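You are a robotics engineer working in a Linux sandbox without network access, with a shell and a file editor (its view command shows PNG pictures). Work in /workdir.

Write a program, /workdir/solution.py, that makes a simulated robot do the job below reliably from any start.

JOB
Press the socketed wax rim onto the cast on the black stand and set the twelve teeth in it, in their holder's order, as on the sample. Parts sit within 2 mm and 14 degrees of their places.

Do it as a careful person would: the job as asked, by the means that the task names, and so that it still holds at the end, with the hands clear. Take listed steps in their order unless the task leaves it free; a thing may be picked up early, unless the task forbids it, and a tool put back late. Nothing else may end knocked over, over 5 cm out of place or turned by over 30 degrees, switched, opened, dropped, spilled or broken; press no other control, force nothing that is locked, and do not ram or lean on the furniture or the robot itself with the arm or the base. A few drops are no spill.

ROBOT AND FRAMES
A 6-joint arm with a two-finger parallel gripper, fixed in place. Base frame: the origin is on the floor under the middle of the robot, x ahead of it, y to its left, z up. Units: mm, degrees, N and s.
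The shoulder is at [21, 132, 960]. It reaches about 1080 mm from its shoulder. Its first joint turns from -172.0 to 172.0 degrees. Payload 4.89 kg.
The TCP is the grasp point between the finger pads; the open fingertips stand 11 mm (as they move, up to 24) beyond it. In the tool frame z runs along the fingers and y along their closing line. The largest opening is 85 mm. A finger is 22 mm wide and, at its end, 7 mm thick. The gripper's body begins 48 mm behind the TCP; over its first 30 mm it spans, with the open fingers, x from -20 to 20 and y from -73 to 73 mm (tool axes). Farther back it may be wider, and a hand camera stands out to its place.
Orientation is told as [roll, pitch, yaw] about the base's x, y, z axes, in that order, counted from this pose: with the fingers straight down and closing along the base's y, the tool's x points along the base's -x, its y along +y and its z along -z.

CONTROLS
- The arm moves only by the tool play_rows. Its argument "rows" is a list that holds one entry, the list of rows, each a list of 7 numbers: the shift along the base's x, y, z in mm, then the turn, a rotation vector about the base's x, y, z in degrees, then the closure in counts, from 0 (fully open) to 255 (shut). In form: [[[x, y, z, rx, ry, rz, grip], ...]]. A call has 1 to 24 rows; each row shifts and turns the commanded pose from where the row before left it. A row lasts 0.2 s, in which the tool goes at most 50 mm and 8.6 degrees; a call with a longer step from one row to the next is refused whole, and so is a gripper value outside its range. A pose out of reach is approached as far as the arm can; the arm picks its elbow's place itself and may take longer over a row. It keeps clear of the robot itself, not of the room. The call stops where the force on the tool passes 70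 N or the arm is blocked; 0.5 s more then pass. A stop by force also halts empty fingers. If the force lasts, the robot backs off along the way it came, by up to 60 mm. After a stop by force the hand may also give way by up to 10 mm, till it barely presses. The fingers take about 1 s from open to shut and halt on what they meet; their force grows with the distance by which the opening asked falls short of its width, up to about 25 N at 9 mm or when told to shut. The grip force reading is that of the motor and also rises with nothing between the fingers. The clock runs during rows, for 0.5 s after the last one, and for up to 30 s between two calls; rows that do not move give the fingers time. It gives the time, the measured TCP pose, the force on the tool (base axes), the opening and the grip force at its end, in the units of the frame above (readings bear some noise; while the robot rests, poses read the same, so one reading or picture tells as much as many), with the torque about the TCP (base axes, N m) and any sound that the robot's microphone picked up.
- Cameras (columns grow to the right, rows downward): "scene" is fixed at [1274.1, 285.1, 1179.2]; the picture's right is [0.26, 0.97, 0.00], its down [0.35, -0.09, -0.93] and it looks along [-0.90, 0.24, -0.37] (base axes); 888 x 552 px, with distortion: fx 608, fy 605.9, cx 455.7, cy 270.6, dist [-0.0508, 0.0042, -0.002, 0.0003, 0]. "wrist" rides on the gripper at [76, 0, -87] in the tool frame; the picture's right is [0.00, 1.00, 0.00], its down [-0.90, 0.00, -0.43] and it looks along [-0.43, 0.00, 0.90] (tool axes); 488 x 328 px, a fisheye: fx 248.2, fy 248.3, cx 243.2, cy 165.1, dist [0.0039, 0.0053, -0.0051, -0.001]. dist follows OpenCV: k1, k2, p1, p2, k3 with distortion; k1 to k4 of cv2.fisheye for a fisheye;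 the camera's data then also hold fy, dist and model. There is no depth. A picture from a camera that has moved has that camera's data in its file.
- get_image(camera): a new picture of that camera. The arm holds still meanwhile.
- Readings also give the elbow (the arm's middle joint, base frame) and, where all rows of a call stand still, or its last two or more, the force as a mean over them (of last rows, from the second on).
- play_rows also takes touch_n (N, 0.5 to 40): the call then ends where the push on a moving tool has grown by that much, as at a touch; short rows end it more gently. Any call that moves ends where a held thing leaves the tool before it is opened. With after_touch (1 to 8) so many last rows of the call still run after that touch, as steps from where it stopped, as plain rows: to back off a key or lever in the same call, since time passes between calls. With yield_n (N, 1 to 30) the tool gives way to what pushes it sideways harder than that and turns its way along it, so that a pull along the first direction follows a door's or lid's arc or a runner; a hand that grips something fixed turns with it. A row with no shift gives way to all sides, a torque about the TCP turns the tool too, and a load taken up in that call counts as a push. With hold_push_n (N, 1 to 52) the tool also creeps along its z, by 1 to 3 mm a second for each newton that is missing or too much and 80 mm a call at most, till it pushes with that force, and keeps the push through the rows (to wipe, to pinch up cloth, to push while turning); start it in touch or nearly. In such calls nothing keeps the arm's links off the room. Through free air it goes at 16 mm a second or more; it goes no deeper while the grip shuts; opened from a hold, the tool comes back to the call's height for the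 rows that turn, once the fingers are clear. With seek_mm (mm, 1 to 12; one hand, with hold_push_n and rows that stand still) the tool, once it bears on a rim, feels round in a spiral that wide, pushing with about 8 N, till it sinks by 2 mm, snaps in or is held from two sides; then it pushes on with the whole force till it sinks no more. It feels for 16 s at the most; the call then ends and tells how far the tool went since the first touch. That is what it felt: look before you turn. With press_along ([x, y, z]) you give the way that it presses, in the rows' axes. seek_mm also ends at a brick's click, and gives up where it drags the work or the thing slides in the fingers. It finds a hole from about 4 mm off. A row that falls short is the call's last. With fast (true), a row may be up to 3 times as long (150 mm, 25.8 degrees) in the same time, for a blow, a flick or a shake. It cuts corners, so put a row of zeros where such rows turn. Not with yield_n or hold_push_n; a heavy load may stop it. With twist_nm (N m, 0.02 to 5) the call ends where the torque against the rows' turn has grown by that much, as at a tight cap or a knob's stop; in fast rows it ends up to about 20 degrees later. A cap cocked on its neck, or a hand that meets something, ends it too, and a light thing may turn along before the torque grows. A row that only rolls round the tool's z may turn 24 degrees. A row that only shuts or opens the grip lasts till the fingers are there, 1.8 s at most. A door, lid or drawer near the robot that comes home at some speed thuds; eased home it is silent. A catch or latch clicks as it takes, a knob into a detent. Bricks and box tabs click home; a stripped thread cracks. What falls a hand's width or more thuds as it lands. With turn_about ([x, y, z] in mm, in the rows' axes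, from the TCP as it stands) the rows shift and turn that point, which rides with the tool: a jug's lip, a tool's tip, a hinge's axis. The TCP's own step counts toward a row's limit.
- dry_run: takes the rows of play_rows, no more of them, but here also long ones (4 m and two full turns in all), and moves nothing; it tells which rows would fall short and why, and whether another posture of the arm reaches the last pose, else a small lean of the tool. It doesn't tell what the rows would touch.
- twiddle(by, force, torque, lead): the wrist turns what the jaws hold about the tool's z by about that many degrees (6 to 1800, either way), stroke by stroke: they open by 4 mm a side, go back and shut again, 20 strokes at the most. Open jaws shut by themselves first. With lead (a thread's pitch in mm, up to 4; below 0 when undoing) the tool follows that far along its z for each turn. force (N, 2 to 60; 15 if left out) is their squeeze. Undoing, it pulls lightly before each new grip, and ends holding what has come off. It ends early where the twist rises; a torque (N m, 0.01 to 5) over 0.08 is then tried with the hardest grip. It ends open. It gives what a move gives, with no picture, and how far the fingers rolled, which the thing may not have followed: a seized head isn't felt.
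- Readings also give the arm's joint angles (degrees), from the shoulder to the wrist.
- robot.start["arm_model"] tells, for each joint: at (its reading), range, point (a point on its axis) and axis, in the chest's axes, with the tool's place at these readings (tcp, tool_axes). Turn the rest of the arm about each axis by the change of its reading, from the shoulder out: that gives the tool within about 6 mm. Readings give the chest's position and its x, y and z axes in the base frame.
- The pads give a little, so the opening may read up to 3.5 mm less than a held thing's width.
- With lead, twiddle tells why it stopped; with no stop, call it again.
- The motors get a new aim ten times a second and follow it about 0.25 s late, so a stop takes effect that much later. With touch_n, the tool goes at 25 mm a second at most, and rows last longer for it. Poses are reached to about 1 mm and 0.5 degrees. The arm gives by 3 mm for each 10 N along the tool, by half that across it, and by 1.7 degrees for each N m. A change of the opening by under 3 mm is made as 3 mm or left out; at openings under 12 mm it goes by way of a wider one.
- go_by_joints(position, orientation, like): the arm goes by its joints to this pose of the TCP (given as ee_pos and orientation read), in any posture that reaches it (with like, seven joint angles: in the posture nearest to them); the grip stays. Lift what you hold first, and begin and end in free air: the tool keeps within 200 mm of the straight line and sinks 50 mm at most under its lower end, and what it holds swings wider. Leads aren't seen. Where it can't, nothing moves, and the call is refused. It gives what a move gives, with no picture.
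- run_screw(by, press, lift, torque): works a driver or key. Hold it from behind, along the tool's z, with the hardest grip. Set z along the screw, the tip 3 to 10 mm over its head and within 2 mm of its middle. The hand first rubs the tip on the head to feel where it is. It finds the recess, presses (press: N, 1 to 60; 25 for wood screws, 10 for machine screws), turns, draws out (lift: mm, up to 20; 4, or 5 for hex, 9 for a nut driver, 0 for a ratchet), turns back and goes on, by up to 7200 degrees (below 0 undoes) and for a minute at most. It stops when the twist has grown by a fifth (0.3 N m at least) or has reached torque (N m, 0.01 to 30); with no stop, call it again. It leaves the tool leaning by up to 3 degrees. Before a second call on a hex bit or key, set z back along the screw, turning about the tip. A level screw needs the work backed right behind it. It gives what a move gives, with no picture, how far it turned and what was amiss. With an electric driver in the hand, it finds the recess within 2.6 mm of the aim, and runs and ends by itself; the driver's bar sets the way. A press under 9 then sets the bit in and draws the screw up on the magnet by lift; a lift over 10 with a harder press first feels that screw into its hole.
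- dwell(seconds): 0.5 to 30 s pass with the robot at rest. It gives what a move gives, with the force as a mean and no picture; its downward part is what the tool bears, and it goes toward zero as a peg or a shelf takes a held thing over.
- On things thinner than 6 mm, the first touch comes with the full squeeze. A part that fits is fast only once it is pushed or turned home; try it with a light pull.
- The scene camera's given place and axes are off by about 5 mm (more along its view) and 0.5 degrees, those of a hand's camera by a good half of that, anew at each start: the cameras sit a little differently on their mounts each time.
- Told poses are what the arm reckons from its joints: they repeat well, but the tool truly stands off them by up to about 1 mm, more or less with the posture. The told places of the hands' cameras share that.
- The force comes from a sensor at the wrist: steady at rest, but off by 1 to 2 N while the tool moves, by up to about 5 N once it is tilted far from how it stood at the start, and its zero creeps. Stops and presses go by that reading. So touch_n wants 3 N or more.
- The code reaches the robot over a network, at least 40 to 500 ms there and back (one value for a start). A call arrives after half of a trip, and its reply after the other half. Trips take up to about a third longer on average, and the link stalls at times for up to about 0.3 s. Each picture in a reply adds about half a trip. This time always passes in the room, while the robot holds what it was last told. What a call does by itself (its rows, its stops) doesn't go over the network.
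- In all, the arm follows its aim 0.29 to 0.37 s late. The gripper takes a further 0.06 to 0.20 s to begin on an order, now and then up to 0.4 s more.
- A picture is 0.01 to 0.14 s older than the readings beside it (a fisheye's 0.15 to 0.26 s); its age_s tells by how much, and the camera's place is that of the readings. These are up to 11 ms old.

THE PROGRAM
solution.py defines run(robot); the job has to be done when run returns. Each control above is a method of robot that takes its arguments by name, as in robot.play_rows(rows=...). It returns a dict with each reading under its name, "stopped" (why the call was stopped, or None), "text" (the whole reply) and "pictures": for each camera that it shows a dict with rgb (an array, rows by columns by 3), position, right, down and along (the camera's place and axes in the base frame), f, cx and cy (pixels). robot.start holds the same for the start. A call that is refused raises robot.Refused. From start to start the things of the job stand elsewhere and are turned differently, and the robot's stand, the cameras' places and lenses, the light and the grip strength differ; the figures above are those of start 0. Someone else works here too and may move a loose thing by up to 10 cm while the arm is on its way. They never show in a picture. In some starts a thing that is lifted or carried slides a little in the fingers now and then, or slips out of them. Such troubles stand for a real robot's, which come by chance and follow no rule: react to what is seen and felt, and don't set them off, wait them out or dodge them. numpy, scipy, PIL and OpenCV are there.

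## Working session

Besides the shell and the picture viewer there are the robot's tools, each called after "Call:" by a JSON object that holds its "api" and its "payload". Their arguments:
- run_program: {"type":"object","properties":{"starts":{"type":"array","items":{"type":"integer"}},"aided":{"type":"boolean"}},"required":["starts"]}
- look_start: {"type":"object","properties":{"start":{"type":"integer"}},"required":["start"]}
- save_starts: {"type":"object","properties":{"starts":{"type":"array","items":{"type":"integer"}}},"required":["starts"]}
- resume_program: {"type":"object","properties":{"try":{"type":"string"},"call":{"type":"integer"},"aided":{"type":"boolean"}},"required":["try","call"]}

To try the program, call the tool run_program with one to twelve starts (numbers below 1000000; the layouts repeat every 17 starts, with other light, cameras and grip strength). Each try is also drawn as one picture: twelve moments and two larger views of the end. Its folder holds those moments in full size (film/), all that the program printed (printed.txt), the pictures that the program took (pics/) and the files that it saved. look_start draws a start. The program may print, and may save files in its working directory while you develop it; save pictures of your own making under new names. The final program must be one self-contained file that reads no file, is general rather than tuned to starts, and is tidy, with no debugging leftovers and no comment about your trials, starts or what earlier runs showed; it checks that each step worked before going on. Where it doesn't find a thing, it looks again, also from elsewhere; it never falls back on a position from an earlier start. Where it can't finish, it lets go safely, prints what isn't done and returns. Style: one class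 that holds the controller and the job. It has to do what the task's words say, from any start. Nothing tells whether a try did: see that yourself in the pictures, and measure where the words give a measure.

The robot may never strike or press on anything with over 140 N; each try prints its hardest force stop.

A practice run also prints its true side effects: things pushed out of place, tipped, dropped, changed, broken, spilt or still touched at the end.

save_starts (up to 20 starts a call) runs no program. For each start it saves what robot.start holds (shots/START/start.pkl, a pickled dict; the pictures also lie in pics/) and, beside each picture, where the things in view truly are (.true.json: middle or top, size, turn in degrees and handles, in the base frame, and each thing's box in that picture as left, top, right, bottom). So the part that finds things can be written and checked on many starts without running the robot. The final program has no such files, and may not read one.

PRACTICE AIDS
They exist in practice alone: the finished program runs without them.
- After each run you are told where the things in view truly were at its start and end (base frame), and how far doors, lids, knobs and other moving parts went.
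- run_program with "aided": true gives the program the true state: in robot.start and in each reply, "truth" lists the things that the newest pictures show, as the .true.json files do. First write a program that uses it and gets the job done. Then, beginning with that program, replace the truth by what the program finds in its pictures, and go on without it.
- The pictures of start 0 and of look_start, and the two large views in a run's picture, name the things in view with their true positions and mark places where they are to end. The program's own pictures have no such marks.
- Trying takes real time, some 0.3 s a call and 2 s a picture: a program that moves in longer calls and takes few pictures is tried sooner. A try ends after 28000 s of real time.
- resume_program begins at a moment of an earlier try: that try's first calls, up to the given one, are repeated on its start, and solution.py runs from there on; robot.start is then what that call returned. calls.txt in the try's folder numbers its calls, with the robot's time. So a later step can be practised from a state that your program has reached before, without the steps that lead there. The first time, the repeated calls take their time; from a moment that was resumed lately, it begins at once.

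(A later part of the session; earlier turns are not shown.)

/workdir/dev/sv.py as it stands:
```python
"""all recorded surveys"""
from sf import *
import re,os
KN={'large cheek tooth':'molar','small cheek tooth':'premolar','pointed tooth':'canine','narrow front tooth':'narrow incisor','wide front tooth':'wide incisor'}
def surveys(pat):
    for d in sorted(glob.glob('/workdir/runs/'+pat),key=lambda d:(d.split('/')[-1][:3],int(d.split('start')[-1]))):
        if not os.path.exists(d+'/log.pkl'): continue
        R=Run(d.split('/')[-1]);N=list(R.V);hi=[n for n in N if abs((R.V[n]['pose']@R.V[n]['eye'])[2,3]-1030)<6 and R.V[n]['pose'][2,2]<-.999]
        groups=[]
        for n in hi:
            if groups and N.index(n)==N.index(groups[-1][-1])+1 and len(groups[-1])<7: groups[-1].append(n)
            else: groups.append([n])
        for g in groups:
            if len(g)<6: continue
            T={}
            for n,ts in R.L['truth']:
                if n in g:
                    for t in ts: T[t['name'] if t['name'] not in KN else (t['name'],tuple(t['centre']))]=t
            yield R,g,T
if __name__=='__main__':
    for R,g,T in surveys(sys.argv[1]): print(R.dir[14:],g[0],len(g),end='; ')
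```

```bash
cd /workdir/dev && sed -n 900,1270p main.py
```

```text
        return place(tooth.pose, 8 * UP)

    def viewpoint(self, point, taken, styles):
        """The best free pose to see a point from, unlike the bearings taken."""
        options = []
        last = self.posture(self.tool).last
        opening = self.opening if self.held else OPEN
        for (rank, style), yaw in product(enumerate(styles), range(0, 360, 15)):
            pose = self.aim(point, yaw, *style)
            apart = min([abs(wrap(2 * (yaw - other))) / 2 + abs(wrap(yaw - other)) / 9
                         for other in taken] + [65])
            arm = self.posture(pose)
            cost = 14 * rank - apart + abs(arm.last - last) / 15 + abs(arm.last) / 30
            options.append((cost, yaw, pose))
        for _, yaw, pose in sorted(options, key=lambda option: option[0]):
            sight = unit((pose @ self.eye)[:3, 3] - point)
            line = point - 3 * UP + np.arange(12, 75, 3)[:, None] * sight
            if (self.reaches(pose, 15) and self.above(line, self.maps[-1]).min() > 0
                    and self.room(pose, opening, self.maps[-1]) > 9):
                return yaw, pose
        return None

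    def look_at(self, point, taken, styles=CLOSE):
        found = self.viewpoint(point, taken, styles)
        if not found:
            raise RuntimeError("there is no free place to look from")
        taken.append(found[0])
        self.travel(found[1])
        return self.look()

    def tangent_planes(self, view, point):
        """Planes of sight that touch the ivory patch seen near a point."""
        scale = self.focal[0] / norm(point - (view.pose @ self.eye)[:3, 3])
        found = patches(cv2.morphologyEx(self.ivory(view).astype(np.uint8), cv2.MORPH_OPEN,
                                         disc(1)), 18 * scale ** 2, 230 * scale ** 2)
        aimed = self.project(view, point)
        patch = min(found, key=lambda pixels: norm(pixels.mean(0) - aimed), default=None)
        if patch is None or norm(patch.mean(0) - aimed) > 11 * scale:
            return None
        a, b, share, normals = silhouette([patch], 1)
        pixels = patch[a] * (1 - share) + patch[b] * share
        miss, weight = find_edges(view.tooth, pixels, normals, 2.5)
        pixels += normals * (miss * (weight > 0))[:, None]
        outward = ring(0, 1, 1)[:, :2]
        touch = pixels[np.argmax(pixels @ outward.T, axis=0)]
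        origin, sight = self.rays(view, touch)
        planes = unit(np.cross(sight, self.rays(view, touch + outward[:, ::-1] * (1, -1))[1]))
        covered = cv2.dilate(self.hidden(view, self.set_teeth(self.rim)), disc(4))
        whole = sample(covered, touch[None], cv2.INTER_NEAREST)[0] == 0
        if point[2] > self.rim.pose[2, 3]:
            whole &= planes[:, 2] > -0.3
        return np.c_[planes, planes @ (origin - point)][whole]

    def guesses(self, planes, point, kinds, stances):
        """Teeth that fit between the planes, best first."""
        normals, offsets = planes[:, :3], planes[:, 3]
        found = []
        for kind, (pitch, roll), yaw in product(kinds, stances, range(0, 360, 10)):
            roll += 18 * (roll > 0 and "incisor" in kind)
            pose = frame(point, yaw, pitch, roll) @ frame(-8 * UP)
            gaps = offsets - ((place(pose, corners(kind)) - point) @ normals.T).max(0)
            miss = np.zeros(len(gaps))
            for _ in range(3):
                weighted = normals.T / (1 + (miss / 0.5) ** 2)
                shift = np.linalg.solve(weighted @ normals + 0.01 * np.eye(3), weighted @ gaps)
                miss = gaps - normals @ shift
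            found.append(SimpleNamespace(kind=kind, pose=moved(pose, shift),
                                         misfit=np.log1p((miss / 0.4) ** 2).sum()))
        return self.distinct(found, 7)

    @staticmethod
    def distinct(guesses, count):
        kept = []
        for guess in sorted(guesses, key=lambda guess: guess.misfit):
            if len(kept) < count and all(guess.kind != other.kind
                                         or tooth_angle(guess.pose, other.pose) > 35
                                         for other in kept):
                kept.append(guess)
        return kept

    def recognise(self, views, point):
        """The two best explanations of the tooth that is seen near a point."""
        planes = [self.tangent_planes(view, point) for view in views]
        planes = [found for found in planes if found is not None]
        if len(planes) < 2:
            return []
        kinds = self.missing() if point[2] > self.bench[2, 3] + 33 else TEETH
        guesses = []
        for stances in (RESTING, LEANING):
            for guess in self.guesses(np.vstack(planes), point, kinds, stances):
                lean = 20 if stances is LEANING else 0.5 if tilt(guess.pose) < 45 else 4
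                guess.misfit = (self.fit(guess, views, (2, 2, 2, lean, lean, 15))
                                + 0.05 * (stances is LEANING))
                guesses.append(guess)
            if min(guess.misfit for guess in guesses) < 0.25:
                break
        return self.distinct(guesses, 2)

    def missing(self):
        """How many teeth of each kind are not accounted for."""
        return (Counter(socket[0] for socket in SOCKETS)
                - Counter(tooth.kind for tooth in self.loose + self.set_teeth(self.rim)))

    def inspect(self, tooth):
        """Look at a tooth from several sides until its kind and pose are plain."""
        self.chart(without=tooth)
        point, taken, views, best = self.middle(tooth), [], [], []
        for count in range(1, 7):
            if not self.viewpoint(point, taken, CLOSE):
                break
            views.append(self.look_at(point, taken))
            if count < 3:
                continue
            best = self.recognise(views, point)
            if not best:
                if count > 3:
                    break
                continue
            point = self.middle(best[0])
            if best[0].misfit < 0.3 and best[-1].misfit > 1.15 * best[0].misfit + 0.02:
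                break
        if best and best[0].misfit < 0.45:
            tooth.kind, tooth.pose = best[0].kind, best[0].pose
        else:
            self.forget(tooth)

    def sort_teeth(self):
        """Inspect the specks, likeliest first, until all teeth are known."""
        for shift in (None, 20, -35):
            if shift is not None:
                self.spot_teeth(self.survey(shift))
            for tooth in [tooth for tooth in self.loose if tooth.kind is None]:
                if self.missing():
                    self.inspect(tooth)
                else:
                    self.forget(tooth)
            if not self.missing():
                return

    def forget(self, tooth):
        self.loose = [other for other in self.loose if other is not tooth]

    def measure(self, thing, count, calibrate=False):
        """Measure the cast or the rim from above and from several sides."""
        self.chart()
        point = place(thing.pose, (0, 0, 58 if thing.kind == "cast" else 3))
        taken = []
        views = [self.look_at(point, taken, OVERHEAD)]
        self.find_yaw(thing, views[0])
        point[:2] = thing.pose[:2, 3]
        if calibrate:
            yaw = taken[0] + 180
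            poses = [self.aim(point, yaw + d, 0, 82, 140) for d in (0, 25, -25, 50, -50, 90, -90)]
            for pose in [pose for pose in poses if self.reaches(pose)][:1]:
                self.travel(pose)
                views.append(self.look())
        while len(views) < count:
            views.append(self.look_at(point, taken, ASLANT))
        eye = self.eye
        misfit = self.fit(thing, views, LEVEL, 24, calibrate=calibrate)
        if thing is self.rim and not self.rim_laid and misfit > 0.3:
            self.fit(thing, views, FREE, 8)
            misfit = self.fit(thing, views, FREE, 4)
        if misfit > 0.55:
            self.eye = eye
            raise RuntimeError(f"the {thing.kind} could not be measured")
        self.calibrated |= calibrate

    def confirm(self, thing, spread=SLIDING):
        """Check with one picture that a thing is where it was, and refine that."""
        before = thing.pose
        if (self.fit(thing, [self.look()], spread, 6) > 0.62
                or norm(thing.pose[:3, 3] - before[:3, 3]) > 3):
            thing.pose = before
            raise RuntimeError(f"the {thing.kind} is not where it was")

    def take_stock(self, shift):
        """Find everything anew."""
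        views = self.survey(shift)
        if self.holder is None:
            self.square_bench(views)
        self.map_ground(views)
        in_hand = self.held and self.held is self.rim
        if not in_hand:
            self.rim = self.spot_rim(views)
        if not in_hand and self.on_stand(self.rim):
            self.follow_rim()
            self.measure(self.rim, 3)
            self.follow_rim()
        else:
            if self.rim_fast:
                raise RuntimeError("the rim was not found on the stand")
            self.rim_laid = False
            self.cast = self.spot_cast(views)
            self.measure(self.cast, 5, calibrate=not self.calibrated)
            self.bench[2, 3] = self.cast.pose[2, 3]
            if not in_hand:
                self.rim = self.spot_rim(views)
        self.map_ground(views)
        self.spot_teeth(views)
        self.chart()

    def on_stand(self, thing):
        return thing.pose[2, 3] > self.bench[2, 3] + 33

    def follow_rim(self):
        """The cast cannot be seen under the rim, so its place is the rim's."""
        under = frame((*self.rim.pose[:2, 3], self.bench[2, 3]), heading(self.rim.pose[:3, 0]))
        self.cast = SimpleNamespace(kind="cast", pose=under)

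    # ----------------------------------------------------------- handling

    def take(self, thing, grasp):
        """Pick a thing up, and see how it sits in the fingers."""
        self.forget(thing)
        relative = inv(thing.pose) @ grasp.pose
        self.travel(moved(grasp.pose, 20 * UP), grasp.opening)
        self.confirm(thing, SLIDING if thing is self.rim else (*SLIDING[:5], 0.5))
        goal = thing.pose @ relative
        self.failed_grips.append((thing.kind, relative))
        self.trim(moved(goal, 14 * UP))
        if self.glide(moved(goal, 2 * UP), 3, touch_n=3):
            self.trim(moved(goal, 2 * UP))
            self.feel_down(self.tool[2, 3] - goal[2, 3] + (4 if grasp.low else 0))
        if self.tool[2, 3] > goal[2, 3] + 1.8:
            raise RuntimeError(f"the fingers met something beside the {thing.kind}")
        self.jaws(grasp.widths[0] - (3.4 if thing is self.rim else 2.8))
        if (self.state["finger_force"] < 5
                or not grasp.widths[0] - 1.3 < self.state["grip_width"] < grasp.widths[1] + 1.5):
            self.let_go()
            raise RuntimeError(f"the {thing.kind} was not gripped as planned")
        self.held, self.hold = thing, inv(self.tool) @ thing.pose
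        self.hold[1, 3] -= (inv(self.tool) @ goal)[1, 3]
        self.rise(20)
        self.failed_grips.pop()
        if grasp.square:
            self.check_hold(self.look())

    def check_hold(self, view):
        """Measure the held thing; a tooth counts as slid only if that is plain."""
        thing, axes = self.held, self.tool[:3, :3]
        if thing is self.rim:
            if self.fit(thing, [view], (2, 1, 2, 3, 3, 3), 8, axes) > 0.75:
                raise RuntimeError("the rim does not sit well in the fingers")
        else:
            before = thing.pose
            unmoved = self.fit(thing, [view], (0.2, 0.3, 0.2, 1.2, 0.4, 0.3), 1, axes)
            thing.pose = before
            if self.fit(thing, [view], (1, 0.3, 1, 1.2, 4, 0.5), 8, axes) > min(0.35, unmoved - 0.2):
                thing.pose = before
        self.hold = inv(self.tool) @ thing.pose

    def let_go(self, gap=4):
        self.held = None
        self.jaws(self.state["grip_width"] + gap)
        self.rise(22)

    def free_places(self):
        """The most open places on the bench, in front of the holder."""
        space = cv2.distanceTransform((self.maps[0] < 1).astype(np.uint8), cv2.DIST_L2, 3)
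        stand = self.cells(self.cast.pose[:3, 3])
        cells = np.array(list(product(range(-280, 101, 10), range(-140, -59, 10)))) + MAP
        places = []
        for cell in sorted(cells, key=lambda c: (norm(c - stand) - 3 * c[1]) / 20
                           - min(space[c[1], c[0]], 60)):
            if all(norm(cell - other) > 50 for other in places):
                places.append(cell)
        return [place(self.bench, (*(cell - MAP), 0)) for cell in places[:4]]

    def resting_places(self, thing, tool):
        """Poses of a thing put down in the open, and of the tool that holds it.

        A thing that leans is set upright; a tooth on its head is laid on its side.
        """
        turn = swing(thing.pose[:3, 2], UP) * (tilt(thing.pose) < 45)
        if tilt(thing.pose) > 135:
            turn = 2 * swing(tool[:3, 2], -UP)
        for spot, yaw in product(self.free_places(), sorted(range(-150, 181, 30), key=abs)):
            pose = moved(moved(thing.pose, turn=turn), turn=yaw * UP)
            points = place(pose, corners(thing.kind))
            pose = moved(pose, spot - (*points[:, :2].mean(0), points[:, 2].min()))
            holding = pose @ inv(thing.pose) @ tool
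            if self.reaches(holding, 22):
                yield pose, holding

    def set_down(self, pose):
        """Put the held thing down; a tooth is then to be inspected again."""
        self.travel(moved(pose @ inv(self.hold), 12 * UP))
        if not self.feel_down(22) or self.held.pose[2, 3] > pose[2, 3] + 7:
            raise RuntimeError(f"the {self.held.kind} could not be put down")
        if self.held is not self.rim:
            self.loose.append(self.speck(self.middle(self.held)))
        self.let_go(6)

    def put_aside(self):
        self.chart()
        places = list(self.resting_places(self.held, self.tool))
        if not places:
            raise RuntimeError(f"there is no free place for the {self.held.kind}")
        self.set_down(max(places, key=lambda poses: min(
            -1, self.room(poses[1], self.opening + 10, self.maps[-1])))[0])

    # ------------------------------------------------------------ the rim

    @property
    def seat(self):
        return moved(self.cast.pose, SEAT_HEIGHT * UP)

    def rim_grasp(self, seat):
        """A grip on the rim's wall: squeezed across the arch it would crack."""
        options = []
        for angle, flip in product((1.12, -1.12, 0.9, -0.9), (0, 180)):
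            (point,), (out,) = arch(np.array([angle]))
            relative = frame(point + (TIP - 5) * UP, heading(out) + 90 + flip) @ DOWN
            pose = self.rim.pose @ relative
            free = sum(self.room(pose, 20, heights) > 1 for heights in self.maps)
            if free and self.reaches(pose, 25) and self.reaches(seat @ relative, 30):
                turns = sum(abs(self.posture(p).last) for p in (pose, seat @ relative))
                options.append((turns / 400 - free - abs(angle), pose))
        if not options:
            raise RuntimeError("there is no room to grip the rim")
        pose = min(options, key=lambda option: option[0])[1]
        return SimpleNamespace(pose=pose, opening=20, widths=(12, 12), low=False, square=True)

    def lay_rim(self):
        """Lay the rim on the ridge; from a wrong place on the stand it is first taken off."""
        self.measure(self.rim, 3)
        self.chart(without=self.rim)
        if self.on_stand(self.rim):
            self.take(self.rim, self.rim_grasp(self.rim.pose))
            self.put_aside()
            raise RuntimeError("the rim had to be taken off the stand")
        self.take(self.rim, self.rim_grasp(self.seat))
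        goal = self.seat @ inv(self.hold)
        self.travel(moved(goal, 35 * UP - 70 * goal[:3, 0]))
        self.confirm(self.cast)
        self.travel(moved(self.seat @ inv(self.hold), 20 * UP))
        self.check_hold(self.look())
        self.trim(moved(self.seat @ inv(self.hold), 11 * UP))
        self.snapped = False
        if not self.feel_down(15) or self.rim.pose[2, 3] > self.seat[2, 3] + 5:
            raise RuntimeError("the rim did not come down on the ridge")
        self.let_go(7)
        self.rim_laid = True
        self.measure(self.rim, 2)
        if (norm(self.rim.pose[:3, 3] - self.seat[:3, 3]) > 4
                or norm(turn_between(self.rim.pose, self.seat)) > 7):
            self.rim_laid = self.snapped
            raise RuntimeError("the rim does not lie on the ridge")

    def press_rim(self):
        """Press on both sides of the arch, harder and harder, till it snaps."""
        poses = [self.rim.pose @ frame((0, 1, TIP), yaw) @ DOWN for yaw in (90, -90)]
        self.travel(moved(min(poses, key=lambda pose: abs(self.posture(pose).last)), 10 * UP), 33)
        if not self.feel_down(16, 1.5):
            raise RuntimeError("the rim was not felt on the cast")
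        for force in (10, 16, 22, 29, 36, 43, 50):
            done = self.snapped
            self.play([self.row()] * 8, hold_push_n=force)
            if done:
                break
        self.play([self.row(4 * UP)] * int(force / 8 + 1))
        self.rise(20)

    def rim_holds(self):
        """Try the rim with a light pull."""
        grasp = self.rim_grasp(self.rim.pose)
        self.travel(moved(grasp.pose, 12 * UP), grasp.opening)
        self.trim(grasp.pose)
        self.jaws(grasp.widths[0] - 3.4)
        before = self.tool[2, 3]
```

```bash
cd /workdir/dev && sed -n 1270,1600p main.py; cat hooks.py; cat mk.sh
```

```text
        before = self.tool[2, 3]
        self.play([self.row(0.5 * UP)] * 4 + [self.row()] * 2, touch_n=3)
        lifted = self.tool[2, 3] - before
        self.play([self.row(-lifted * UP)])
        self.let_go(7)
        return lifted < 1

    def seat_rim(self):
        if not self.rim_laid:
            self.lay_rim()
        self.press_rim()
        self.measure(self.rim, 7, calibrate=True)
        self.chart(without=self.rim)
        if not self.snapped and not self.rim_holds():
            self.rim_laid = False
            raise RuntimeError("the rim did not go home")
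        self.rim_fast = True
        self.bench[2, 3] = self.rim.pose[2, 3] - SEAT_HEIGHT
        self.follow_rim()

    # ---------------------------------------------------------- the teeth

    def grasp(self, tooth, bearing, offset, slant=0, lean=0):
        """A grip on a tooth's widest part, closing along a bearing, if there is room.

        The offset is the tooth's place along the pads' end; the slant turns
        the tool about the closing line and the lean tips it toward the robot.
        """
        standing = tilt(tooth.pose) < 45
        closing = frame(yaw=bearing)[:3, 0]
        points = place(tooth.pose, corners(tooth.kind))
        widths = [np.ptp(points @ frame(yaw=bearing + skew)[:3, 0]) for skew in range(-36, 37, 12)]
        touches = np.array([outermost(points, closing), outermost(points, -closing)])
        contact = touches.mean(0)
        contact -= 1.2 * np.cross(closing, np.cross(tooth.pose[:3, 2], closing))
        if standing:
            depth, shallowest = contact[2] - tooth.pose[2, 3] - 5.2, abs(slant) / 20
        else:
            contact[2], depth, shallowest = touches[:, 2].min(), 4.5, 1.3
        pose = frame(contact - depth * UP, bearing - 90, slant) @ DOWN @ frame((-offset, 0, -TIP))
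        if standing and tilt(tooth.pose) > 3:
            pose = moved(pose, turn=swing(UP, tooth.pose[:3, 2]), about=contact)
        pose = moved(pose, turn=lean * unit(np.cross(contact - self.base, UP)), about=contact)
        if not self.reaches(pose, 22):
            return None
        doubt = sum(3 * np.exp(-tooth_angle(inv(tooth.pose) @ pose, relative) / 20)
                    for kind, relative in self.failed_grips if kind == tooth.kind)
        options = []
        for (risk, heights), gap in product(zip((3, 1, 0), self.maps), (7, 4)):
            lift = max(0, 0.3 - self.room(pose, widths[3] + gap, heights))
            if depth - lift >= shallowest:
                options.append(SimpleNamespace(
                    pose=moved(pose, lift * UP), opening=widths[3] + gap,
                    widths=(min(widths), widths[3]), low=not standing and lift > 0, square=True,
                    risk=risk, cost=risk + (gap < 7) + 1.5 * lift + lean / 2 + doubt))
        return min(options, key=lambda option: option.cost, default=None)

    def plan_setting(self, tooth, index):
        """Grip a standing tooth so that the pads overhang empty sockets only."""
        options = []
        for side, offset in product((1, -1), (8.3, -8.3)):
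            grasp = self.grasp(tooth, heading(side * tooth.pose[:3, 1]), offset)
            goal = socket_pose(index) @ (HALF_TURN if side * offset > 0 else np.eye(4))
            if grasp and self.reaches(self.rim.pose @ goal @ inv(tooth.pose) @ grasp.pose, 20):
                options.append(SimpleNamespace(tooth=tooth, grasp=grasp, goal=goal, inserts=True,
                                               cost=grasp.cost + 2.5 * (offset < 0)))
        return min(options, key=lambda option: option.cost, default=None)

    def plan_raising(self, tooth, index):
        """Grip a lying tooth aslant with the pads' corners, so as to stand it up.

        The other corners then hang lowest, so the best place for it is the
        edge of the holder's base.
        """
        rests = [self.holder @ frame((x, -20, 8), yaw)
                 for x, yaw in product(np.linspace(-126, 126, 13), range(0, 360, 30))]
        rests += [frame(spot, yaw) for spot, yaw in product(self.free_places(), range(0, 360, 30))]
        options = []
        for side, slant in product((90, -90), (-44, -38, 44, 50, 56, 62)):
            grasp = self.grasp(tooth, heading(tooth.pose[:3, 2]) + side, -11 * np.sign(slant), slant)
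            if not grasp or grasp.pose[:3, 2] @ tooth.pose[:3, 2] > 0:
                continue
            for goal in rests:
                pose = goal @ inv(tooth.pose) @ grasp.pose
                near, wide = (self.room(pose, grasp.widths[1] + 6, heights) for heights in self.maps[1:])
                if near > -2 and wide > -4 and self.reaches(pose, 22):
                    cost = (grasp.cost + abs(slant - 48) / 20 - 2 * min(near - 1.5, 0)
                            - min(wide - 3, 0) / 2 + norm(goal[:3, 3] - tooth.pose[:3, 3]) / 300)
                    options.append(SimpleNamespace(tooth=tooth, grasp=grasp, goal=goal,
                                                   inserts=False, cost=20 + cost))
        for option in sorted(options, key=lambda option: option.cost):
            there = SimpleNamespace(kind=tooth.kind, pose=option.goal)
            if self.above(place(option.goal, ring(0, 2, 2)), self.maps[-1]).min() > -1:
                setting = self.plan_setting(there, index)
                if setting and setting.grasp.risk < 2:
                    return option
        return None

    def plan(self, tooth, index):
        planner = self.plan_setting if tilt(tooth.pose) < 45 else self.plan_raising
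        return planner(tooth, index)

    def rough_grasps(self, tooth, lean):
        """The best grips that do for carrying a tooth a short way."""
        lying = 45 < tilt(tooth.pose) < 135
        along = heading(tooth.pose[:3, 2 if lying else 0])
        styles = [(-11, 40), (11, -40)]
        if tilt(tooth.pose) < 135:
            styles += [(-11, 20), (11, -20), *product((0, 5, -5, 8, -8, 10.5, -10.5), [0])]
        grasps = []
        for turn, (offset, slant) in product(range(0, 360, 10), styles):
            grasp = self.grasp(tooth, along + turn, offset, slant, lean)
            if grasp:
                lengthwise = lying and abs(wrap(2 * turn)) < 90
                grasp.cost += (abs(wrap(4 * turn)) / 30 + 3 * lengthwise + abs(slant) / 20
                               + (offset / 7) ** 4)
                grasp.square = False
                grasps.append(grasp)
        return sorted(grasps, key=lambda grasp: grasp.cost)[:4]

    def plan_moving(self, tooth, index):
        """Carry a tooth that is hard to get at to a place where it is easy."""
        for lean in (0, 5, 12, 22):
            for grasp in self.rough_grasps(tooth, lean):
                options = []
                for goal, pose in self.resting_places(tooth, grasp.pose):
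                    if len(options) < 6 and self.room(pose, grasp.opening, self.maps[-1]) > -2:
                        sequel = self.plan(SimpleNamespace(kind=tooth.kind, pose=goal), index)
                        options += [(sequel.cost, goal)] if sequel else []
                if options:
                    goal = min(options, key=lambda option: option[0])[1]
                    return SimpleNamespace(tooth=tooth, grasp=grasp, goal=goal, inserts=False,
                                           cost=40 + grasp.cost)
        return None

    def line_up(self, goal):
        """Bring the held tooth to a pose in the rim's frame, by eye.

        The arm shifts in steps of about a mm, so the last bit is made by
        tipping the tool, which swings the peg by much less.
        """
        for _ in range(7):
            view = self.look()
            if self.held.pose[2, 3] > self.rim.pose[2, 3] + 10:
                self.check_hold(view)
            if self.fit(self.rim, [view], SLIDING, 6) > 0.6:
                raise RuntimeError("the rim is not where it was")
            peg, wanted = self.held.pose, self.rim.pose @ goal
            shift, turn = wanted[:3, 3] - peg[:3, 3], turn_between(peg, wanted)
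            if norm(turn) > 3.5:
                self.glide(moved(self.tool, shift, turn, peg[:3, 3]), 4, touch_n=3)
            elif norm(shift[:2]) > 0.75 or abs(shift[2]) > 1:
                self.glide(moved(self.tool, shift), 4, touch_n=3)
            elif norm(shift[:2]) > 0.22:
                drop = self.tool[2, 3] - peg[2, 3]
                self.play([self.row(turn=np.degrees(np.cross(shift, UP) / drop)), self.row()])
            else:
                return

    def carry_up(self, goal):
        """Bring the held tooth over the stand, rising well away from the bench's edge."""
        x, y = self.cells(self.cast.pose[:3, 3]) - MAP
        offset = place(goal, self.hold[:3, 3]) - goal[:3, 3]
        for dx in sorted(range(-120, 121, 30), key=lambda dx: abs(dx) + abs(
                x + dx + MAP - self.cells(self.held.pose[:3, 3])[0]) / 2):
            spot = place(self.bench, (x + dx, max(-45, y + np.sqrt(max(0, 85 ** 2 - dx ** 2))), 25))
            halt = moved(goal, spot - offset - goal[:3, 3])
            halt[2, 3] = self.route(halt, self.opening)[-1][2, 3]
            if self.reaches(halt, 70) and halt[2, 3] + offset[2] < spot[2] + 20:
                self.travel(halt)
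                break
        self.travel(goal)

    def insert(self, goal):
        """Lower the held tooth to a pose in the rim's frame and let it go.

        A tooth that will not go in may have slid, and is put down for a new grip.
        """
        hover = moved(goal, (SOCKET_DEPTH + 2) * UP)
        self.carry_up(moved(self.rim.pose @ hover @ inv(self.hold), 13 * UP))
        for along in (0, 0, 0.5, -0.5):
            self.line_up(hover @ frame((along, 0, 0)))
            rim_top = self.rim.pose[2, 3]
            self.feel_down(self.held.pose[2, 3] - rim_top + SOCKET_DEPTH + 2.5, 0.7)
            if rim_top - self.held.pose[2, 3] > SOCKET_DEPTH - 2.5:
                self.let_go()
                return
            self.play([self.row(3 * UP), self.row()])
        self.put_aside()

    def sits_well(self, tooth, index):
        seat = self.rim.pose @ socket_pose(index)
        return (tooth.kind == SOCKETS[index][0] and tooth_angle(tooth.pose, seat) < 11
                and norm(self.middle(tooth) - place(seat, 8 * UP)) < 1.5)

    def check_socket(self, index):
        """Look from two sides at a socket that a tooth was brought to."""
        seat = self.rim.pose @ socket_pose(index)
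        self.chart()
        self.loose = [t for t in self.loose if norm(self.middle(t) - place(seat, 8 * UP)) > 7]
        taken = []
        views = [self.look_at(place(seat, 12 * UP), taken) for _ in range(2)]
        if self.fit(self.rim, views, SLIDING, 6) > 0.6:
            raise RuntimeError("the rim is not where it was")
        tooth = SimpleNamespace(kind=SOCKETS[index][0], pose=self.rim.pose @ socket_pose(index))
        if self.fit(tooth, views, (1, 1, 2, 4, 4, 3), 4) > 0.5:
            tooth = self.speck(place(seat, 8 * UP))
        self.loose.append(tooth)
        self.unchecked.discard(index)

    def choose(self, index):
        """The handiest plan to bring a tooth nearer to a socket."""
        kind = SOCKETS[index][0]
        teeth = [tooth for tooth in self.loose if tooth.kind == kind]
        teeth = [tooth for tooth in teeth if self.on_stand(tooth)] or teeth
        if not teeth:
            raise RuntimeError(f"no loose {kind} was found")
        in_the_way = [other for other in self.loose if any(
            0 < norm(self.middle(other) - self.middle(tooth)) < 35 for tooth in teeth)]
        for planner, group in ((self.plan, teeth), (self.plan_moving, teeth),
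                               (self.plan_moving, in_the_way)):
            plans = []
            for tooth in group:
                self.chart(without=tooth)
                plans.append(planner(tooth, index))
            if any(plans):
                return min(filter(None, plans), key=lambda plan: plan.cost)
        raise RuntimeError(f"there is no room to grip the {kind}")

    def set_tooth(self, index):
        for _ in range(10):
            if index in self.unchecked:
                self.check_socket(index)
            if any(tooth.kind is None for tooth in self.loose):
                self.sort_teeth()
            for tooth in self.loose:
                if self.sits_well(tooth, index):
                    self.seated[index] = inv(self.rim.pose) @ tooth.pose
                    self.forget(tooth)
                    return
            plan = self.choose(index)
            self.chart(without=plan.tooth)
            self.take(plan.tooth, plan.grasp)
            if plan.inserts:
                self.unchecked.add(index)
                self.insert(plan.goal)
            else:
                self.set_down(plan.goal)
        raise RuntimeError(f"the {SOCKETS[index][0]} does not sit in its socket")

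    # ------------------------------------------------------------ the job

    def attempt(self, step, *arguments):
        """Run a step; after a mishap take stock and try it again."""
        for shift in (0, 0, 30, -25, 15, -15, 0, 30, -25):
            try:
                if not self.sure:
                    self.take_stock(shift)
                    self.sure = True
                if self.held:
                    self.put_aside()
                step(*arguments)
                return True
            except (RuntimeError, self.robot.Refused) as trouble:
                print(f"Trouble: {trouble}.")
                self.sure = False
        return False

    def withdraw(self):
        self.chart()
        if self.held:
            self.put_aside()
        spot = place(self.bench, (0, -150, 0))
        self.travel(self.aim(spot, heading(self.bench[:3, 1]), 0, 90, 280))

    def run(self):
        try:
            self.find_bench()
            if self.attempt(self.seat_rim):
                for index in range(len(SOCKETS)):
                    self.attempt(self.set_tooth, index)
            self.withdraw()
        except (RuntimeError, self.robot.Refused) as trouble:
            print(f"Gave up: {trouble}.")
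        missing = [] if self.rim_fast else ["the rim"]
        missing += [f"tooth {n}" for i, n in enumerate(NUMBERS) if i not in self.seated]
        print("Not done: " + ", ".join(missing) if missing else "The rim and all teeth are set.")


def run(robot):
    DentureSetter(robot).run()


# ---- development hooks
import copy, pickle, time, functools, traceback
np.set_printoptions(suppress=True, precision=2, linewidth=200)
LOG = dict(views=[], fits=[], truth=[], snaps=[]); DEPTH = [0]; CALLS = [0]; TR = open('trace.txt', 'w')
def P(pose): return f"{pose[:3,3].round(2)} yaw {heading(pose[:3,0]):.1f} tilt {tilt(pose):.1f}"
def show(a):
    if isinstance(a, SimpleNamespace):
        if hasattr(a, 'kind'): return f"<{a.kind} {P(a.pose)}" + (f" m={a.misfit:.2f}" if hasattr(a, 'misfit') else '') + ">"
        if hasattr(a, 'inserts'): return f"<plan {show(a.tooth)} cost {a.cost:.1f} goal {P(a.goal)}>"
        if hasattr(a, 'n'): return f"v{a.n}"
        if hasattr(a, 'opening'): return f"<grasp {P(a.pose@DOWN)} op {a.opening:.1f} cost {getattr(a,'cost',0):.1f}>"
    if isinstance(a, np.ndarray) and a.shape == (4, 4): return P(a)
    if isinstance(a, np.ndarray) and a.size > 6: return '..'
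    if isinstance(a, (list, tuple)): return '(' + ','.join(map(show, a)) + ')'
    if isinstance(a, dict): return '{}'
    if isinstance(a, float): return f"{a:.2f}"
    return str(a)
def T(*a): print(f"{CALLS[0]:4d}" + ' ' * DEPTH[0], *a, file=TR, flush=True)
def trace(name):
    f = getattr(DentureSetter, name)
    @functools.wraps(f)
    def g(self, *a, **k):
        T(name, *map(show, a)); DEPTH[0] += 1
        if name in ('choose', 'take', 'take_stock'): snap(self, (name, *a))
        try:
            r = f(self, *a, **k)
            if r is not None: T('->', show(r))
            return r
        except RuntimeError as e:
            T('!!', e); raise
        finally: DEPTH[0] -= 1
    setattr(DentureSetter, name, g)
def snap(self, a): LOG['snaps'].append(copy.deepcopy((CALLS[0], a, {k: v for k, v in vars(self).items() if k not in ('robot', 'maps', 'ground', 'state')}, {k: v for k, v in self.state.items() if k not in ('pictures', 'truth')})))
for n in '''find_bench take_stock inspect recognise measure confirm take let_go set_down lay_rim press_rim rim_holds seat_rim move_to_open line_up
 insert check_socket choose set_tooth put_aside feel_down nudge check_all sort_teeth'''.split():
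    if hasattr(DentureSetter, n): trace(n)
_fit, _look = DentureSetter.fit, DentureSetter.look
def fit(self, thing, views, *a, **k):
    import sys
    before, eye = thing.pose.copy(), self.eye.copy(); r = _fit(self, thing, views, *a, **k)
    if sys._getframe(1).f_code.co_name not in ('<lambda>', 'recognise'):
        LOG['fits'].append(dict(kind=thing.kind, before=before, pose=thing.pose.copy(), views=[v.n for v in views], a=a, k=k, misfit=r, eye0=eye, eye=self.eye.copy(),
            seated=dict(self.seated), held=copy.deepcopy(self.held) if self.held is not thing else None, rim=self.rim.pose.copy(), fast=self.rim_fast))
        T(f"fit#{len(LOG['fits'])-1}", show(thing), show(views), f"misfit {r:.2f} d {thing.pose[:3,3]-before[:3,3]} {turn_between(before, thing.pose).round(1)}", self.eye[:3, 3] if k.get('calibrate') else '')
    return r
def look(self):
    v = _look(self); v.n = CALLS[0]
    LOG['views'].append(dict(n=v.n, pose=v.pose, opening=v.opening, white=self.white, eye=self.eye.copy())); return v
DentureSetter.fit, DentureSetter.look = fit, look
class Spy:
    def __init__(s, r): s.r = r; s.start = r.start; s.Refused = r.Refused
    def __getattr__(s, n):
        def g(**k):
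            CALLS[0] += 1; r = getattr(s.r, n)(**k)
            if r.get('truth') and n == 'get_image': LOG['truth'].append((CALLS[0], r['truth']))
            heard = [l for l in r['text'].splitlines() if l.startswith('heard')]
            if n == 'play_rows' and (r['stopped'] or heard or len(k['rows'][0]) == 1 or 'hold_push_n' in k):
                T('  ~', (r['stopped'] or '')[:60], heard or '', r['ee_pos'], 'F', r['ft_force'], 'w', r['grip_width'], r['finger_force'])
            return r
        return g
def run(robot):
    D = DentureSetter(Spy(robot)); t0 = time.process_time()
    try: D.run()
    except Exception: traceback.print_exc(); T(traceback.format_exc())
    LOG.update(start={k: v for k, v in robot.start.items()}, bench=D.bench, ground=D.ground.astype(np.uint8))
    pickle.dump(LOG, open('log.pkl', 'wb'))
    print('calls', CALLS[0], 'clock', D.state['clock'], 'cpu', round(time.process_time() - t0))
MAXT = [7]
_take_stock = DentureSetter.take_stock
def take_stock(self, shift):
    self.nstock = getattr(self, 'nstock', 0) + 1
    if self.nstock > MAXT[0] + 1 or CALLS[0] > 1500: raise KeyError('dev abort')
    return _take_stock(self, shift)
DentureSetter.take_stock = take_stock
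#!/bin/sh
cd /workdir/dev && cat main.py hooks.py "$@" > ../solution.py && python -c "import ast;ast.parse(open('../solution.py').read())"
```

```bash
cd /workdir/dev && cp main.py main_c5.bak && ./mk.sh && echo built; cat tr.sh; cat dr.py
```

```text
built
#!/bin/sh
# troubles with context: tr.sh run [lines] [max]
grep -B${2:-2} -E '!! ' /workdir/runs/$1/trace.txt | grep -vE '^--' | awk '!(/!!/ && prev~/!!/){print} {prev=$0}' | cut -c1-165 | head -${3:-30}
"""drops: where from, where to"""
from sv import *
KN['socketed wax rim']='rim'
for d in sorted(glob.glob('/workdir/runs/'+sys.argv[1])):
    L=pickle.load(open(d+'/log.pkl','rb'));lines=open(d+'/trace.txt').read().splitlines();B=inv(L['bench'])
    takes=[s for s in L['snaps'] if s[1][0]=='take']
    for l in lines:
        m=re.match(r' *(\d+) +~ stopped in row (\d+): the held thing left.*\[([\d., -]+)\] F',l)
        if not m: continue
        n=int(m[1]);p=np.array(eval(m[3]));s=[s for s in takes if s[0]<n][-1];_,t,g=s[1];nxt=min([s[0]+4 for s in takes if s[0]>n]+[n+60])
        def seen(a,b): return {tuple(x['centre']):x for k,ts in L['truth'] if a<k<=b for x in ts if KN.get(x['name'])==t.kind}
        old=seen(0,n);new={c:x for c,x in seen(n,nxt).items() if all(norm(np.subtract(c,o))>2.5 for o in old)}
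        print(d[14:],n,t.kind[:6],f'tilt{tilt(t.pose):.0f} sl{tilt(g.pose@DOWN):.0f} h {p[2]-g.pose[2,3]+t.pose[2,3]-780:.0f} at',place(B,p)[:2].round(),'->',[(place(B,c).round(),x['tilt'],round(norm((c-p)[:2]))) for c,x in new.items()])
```

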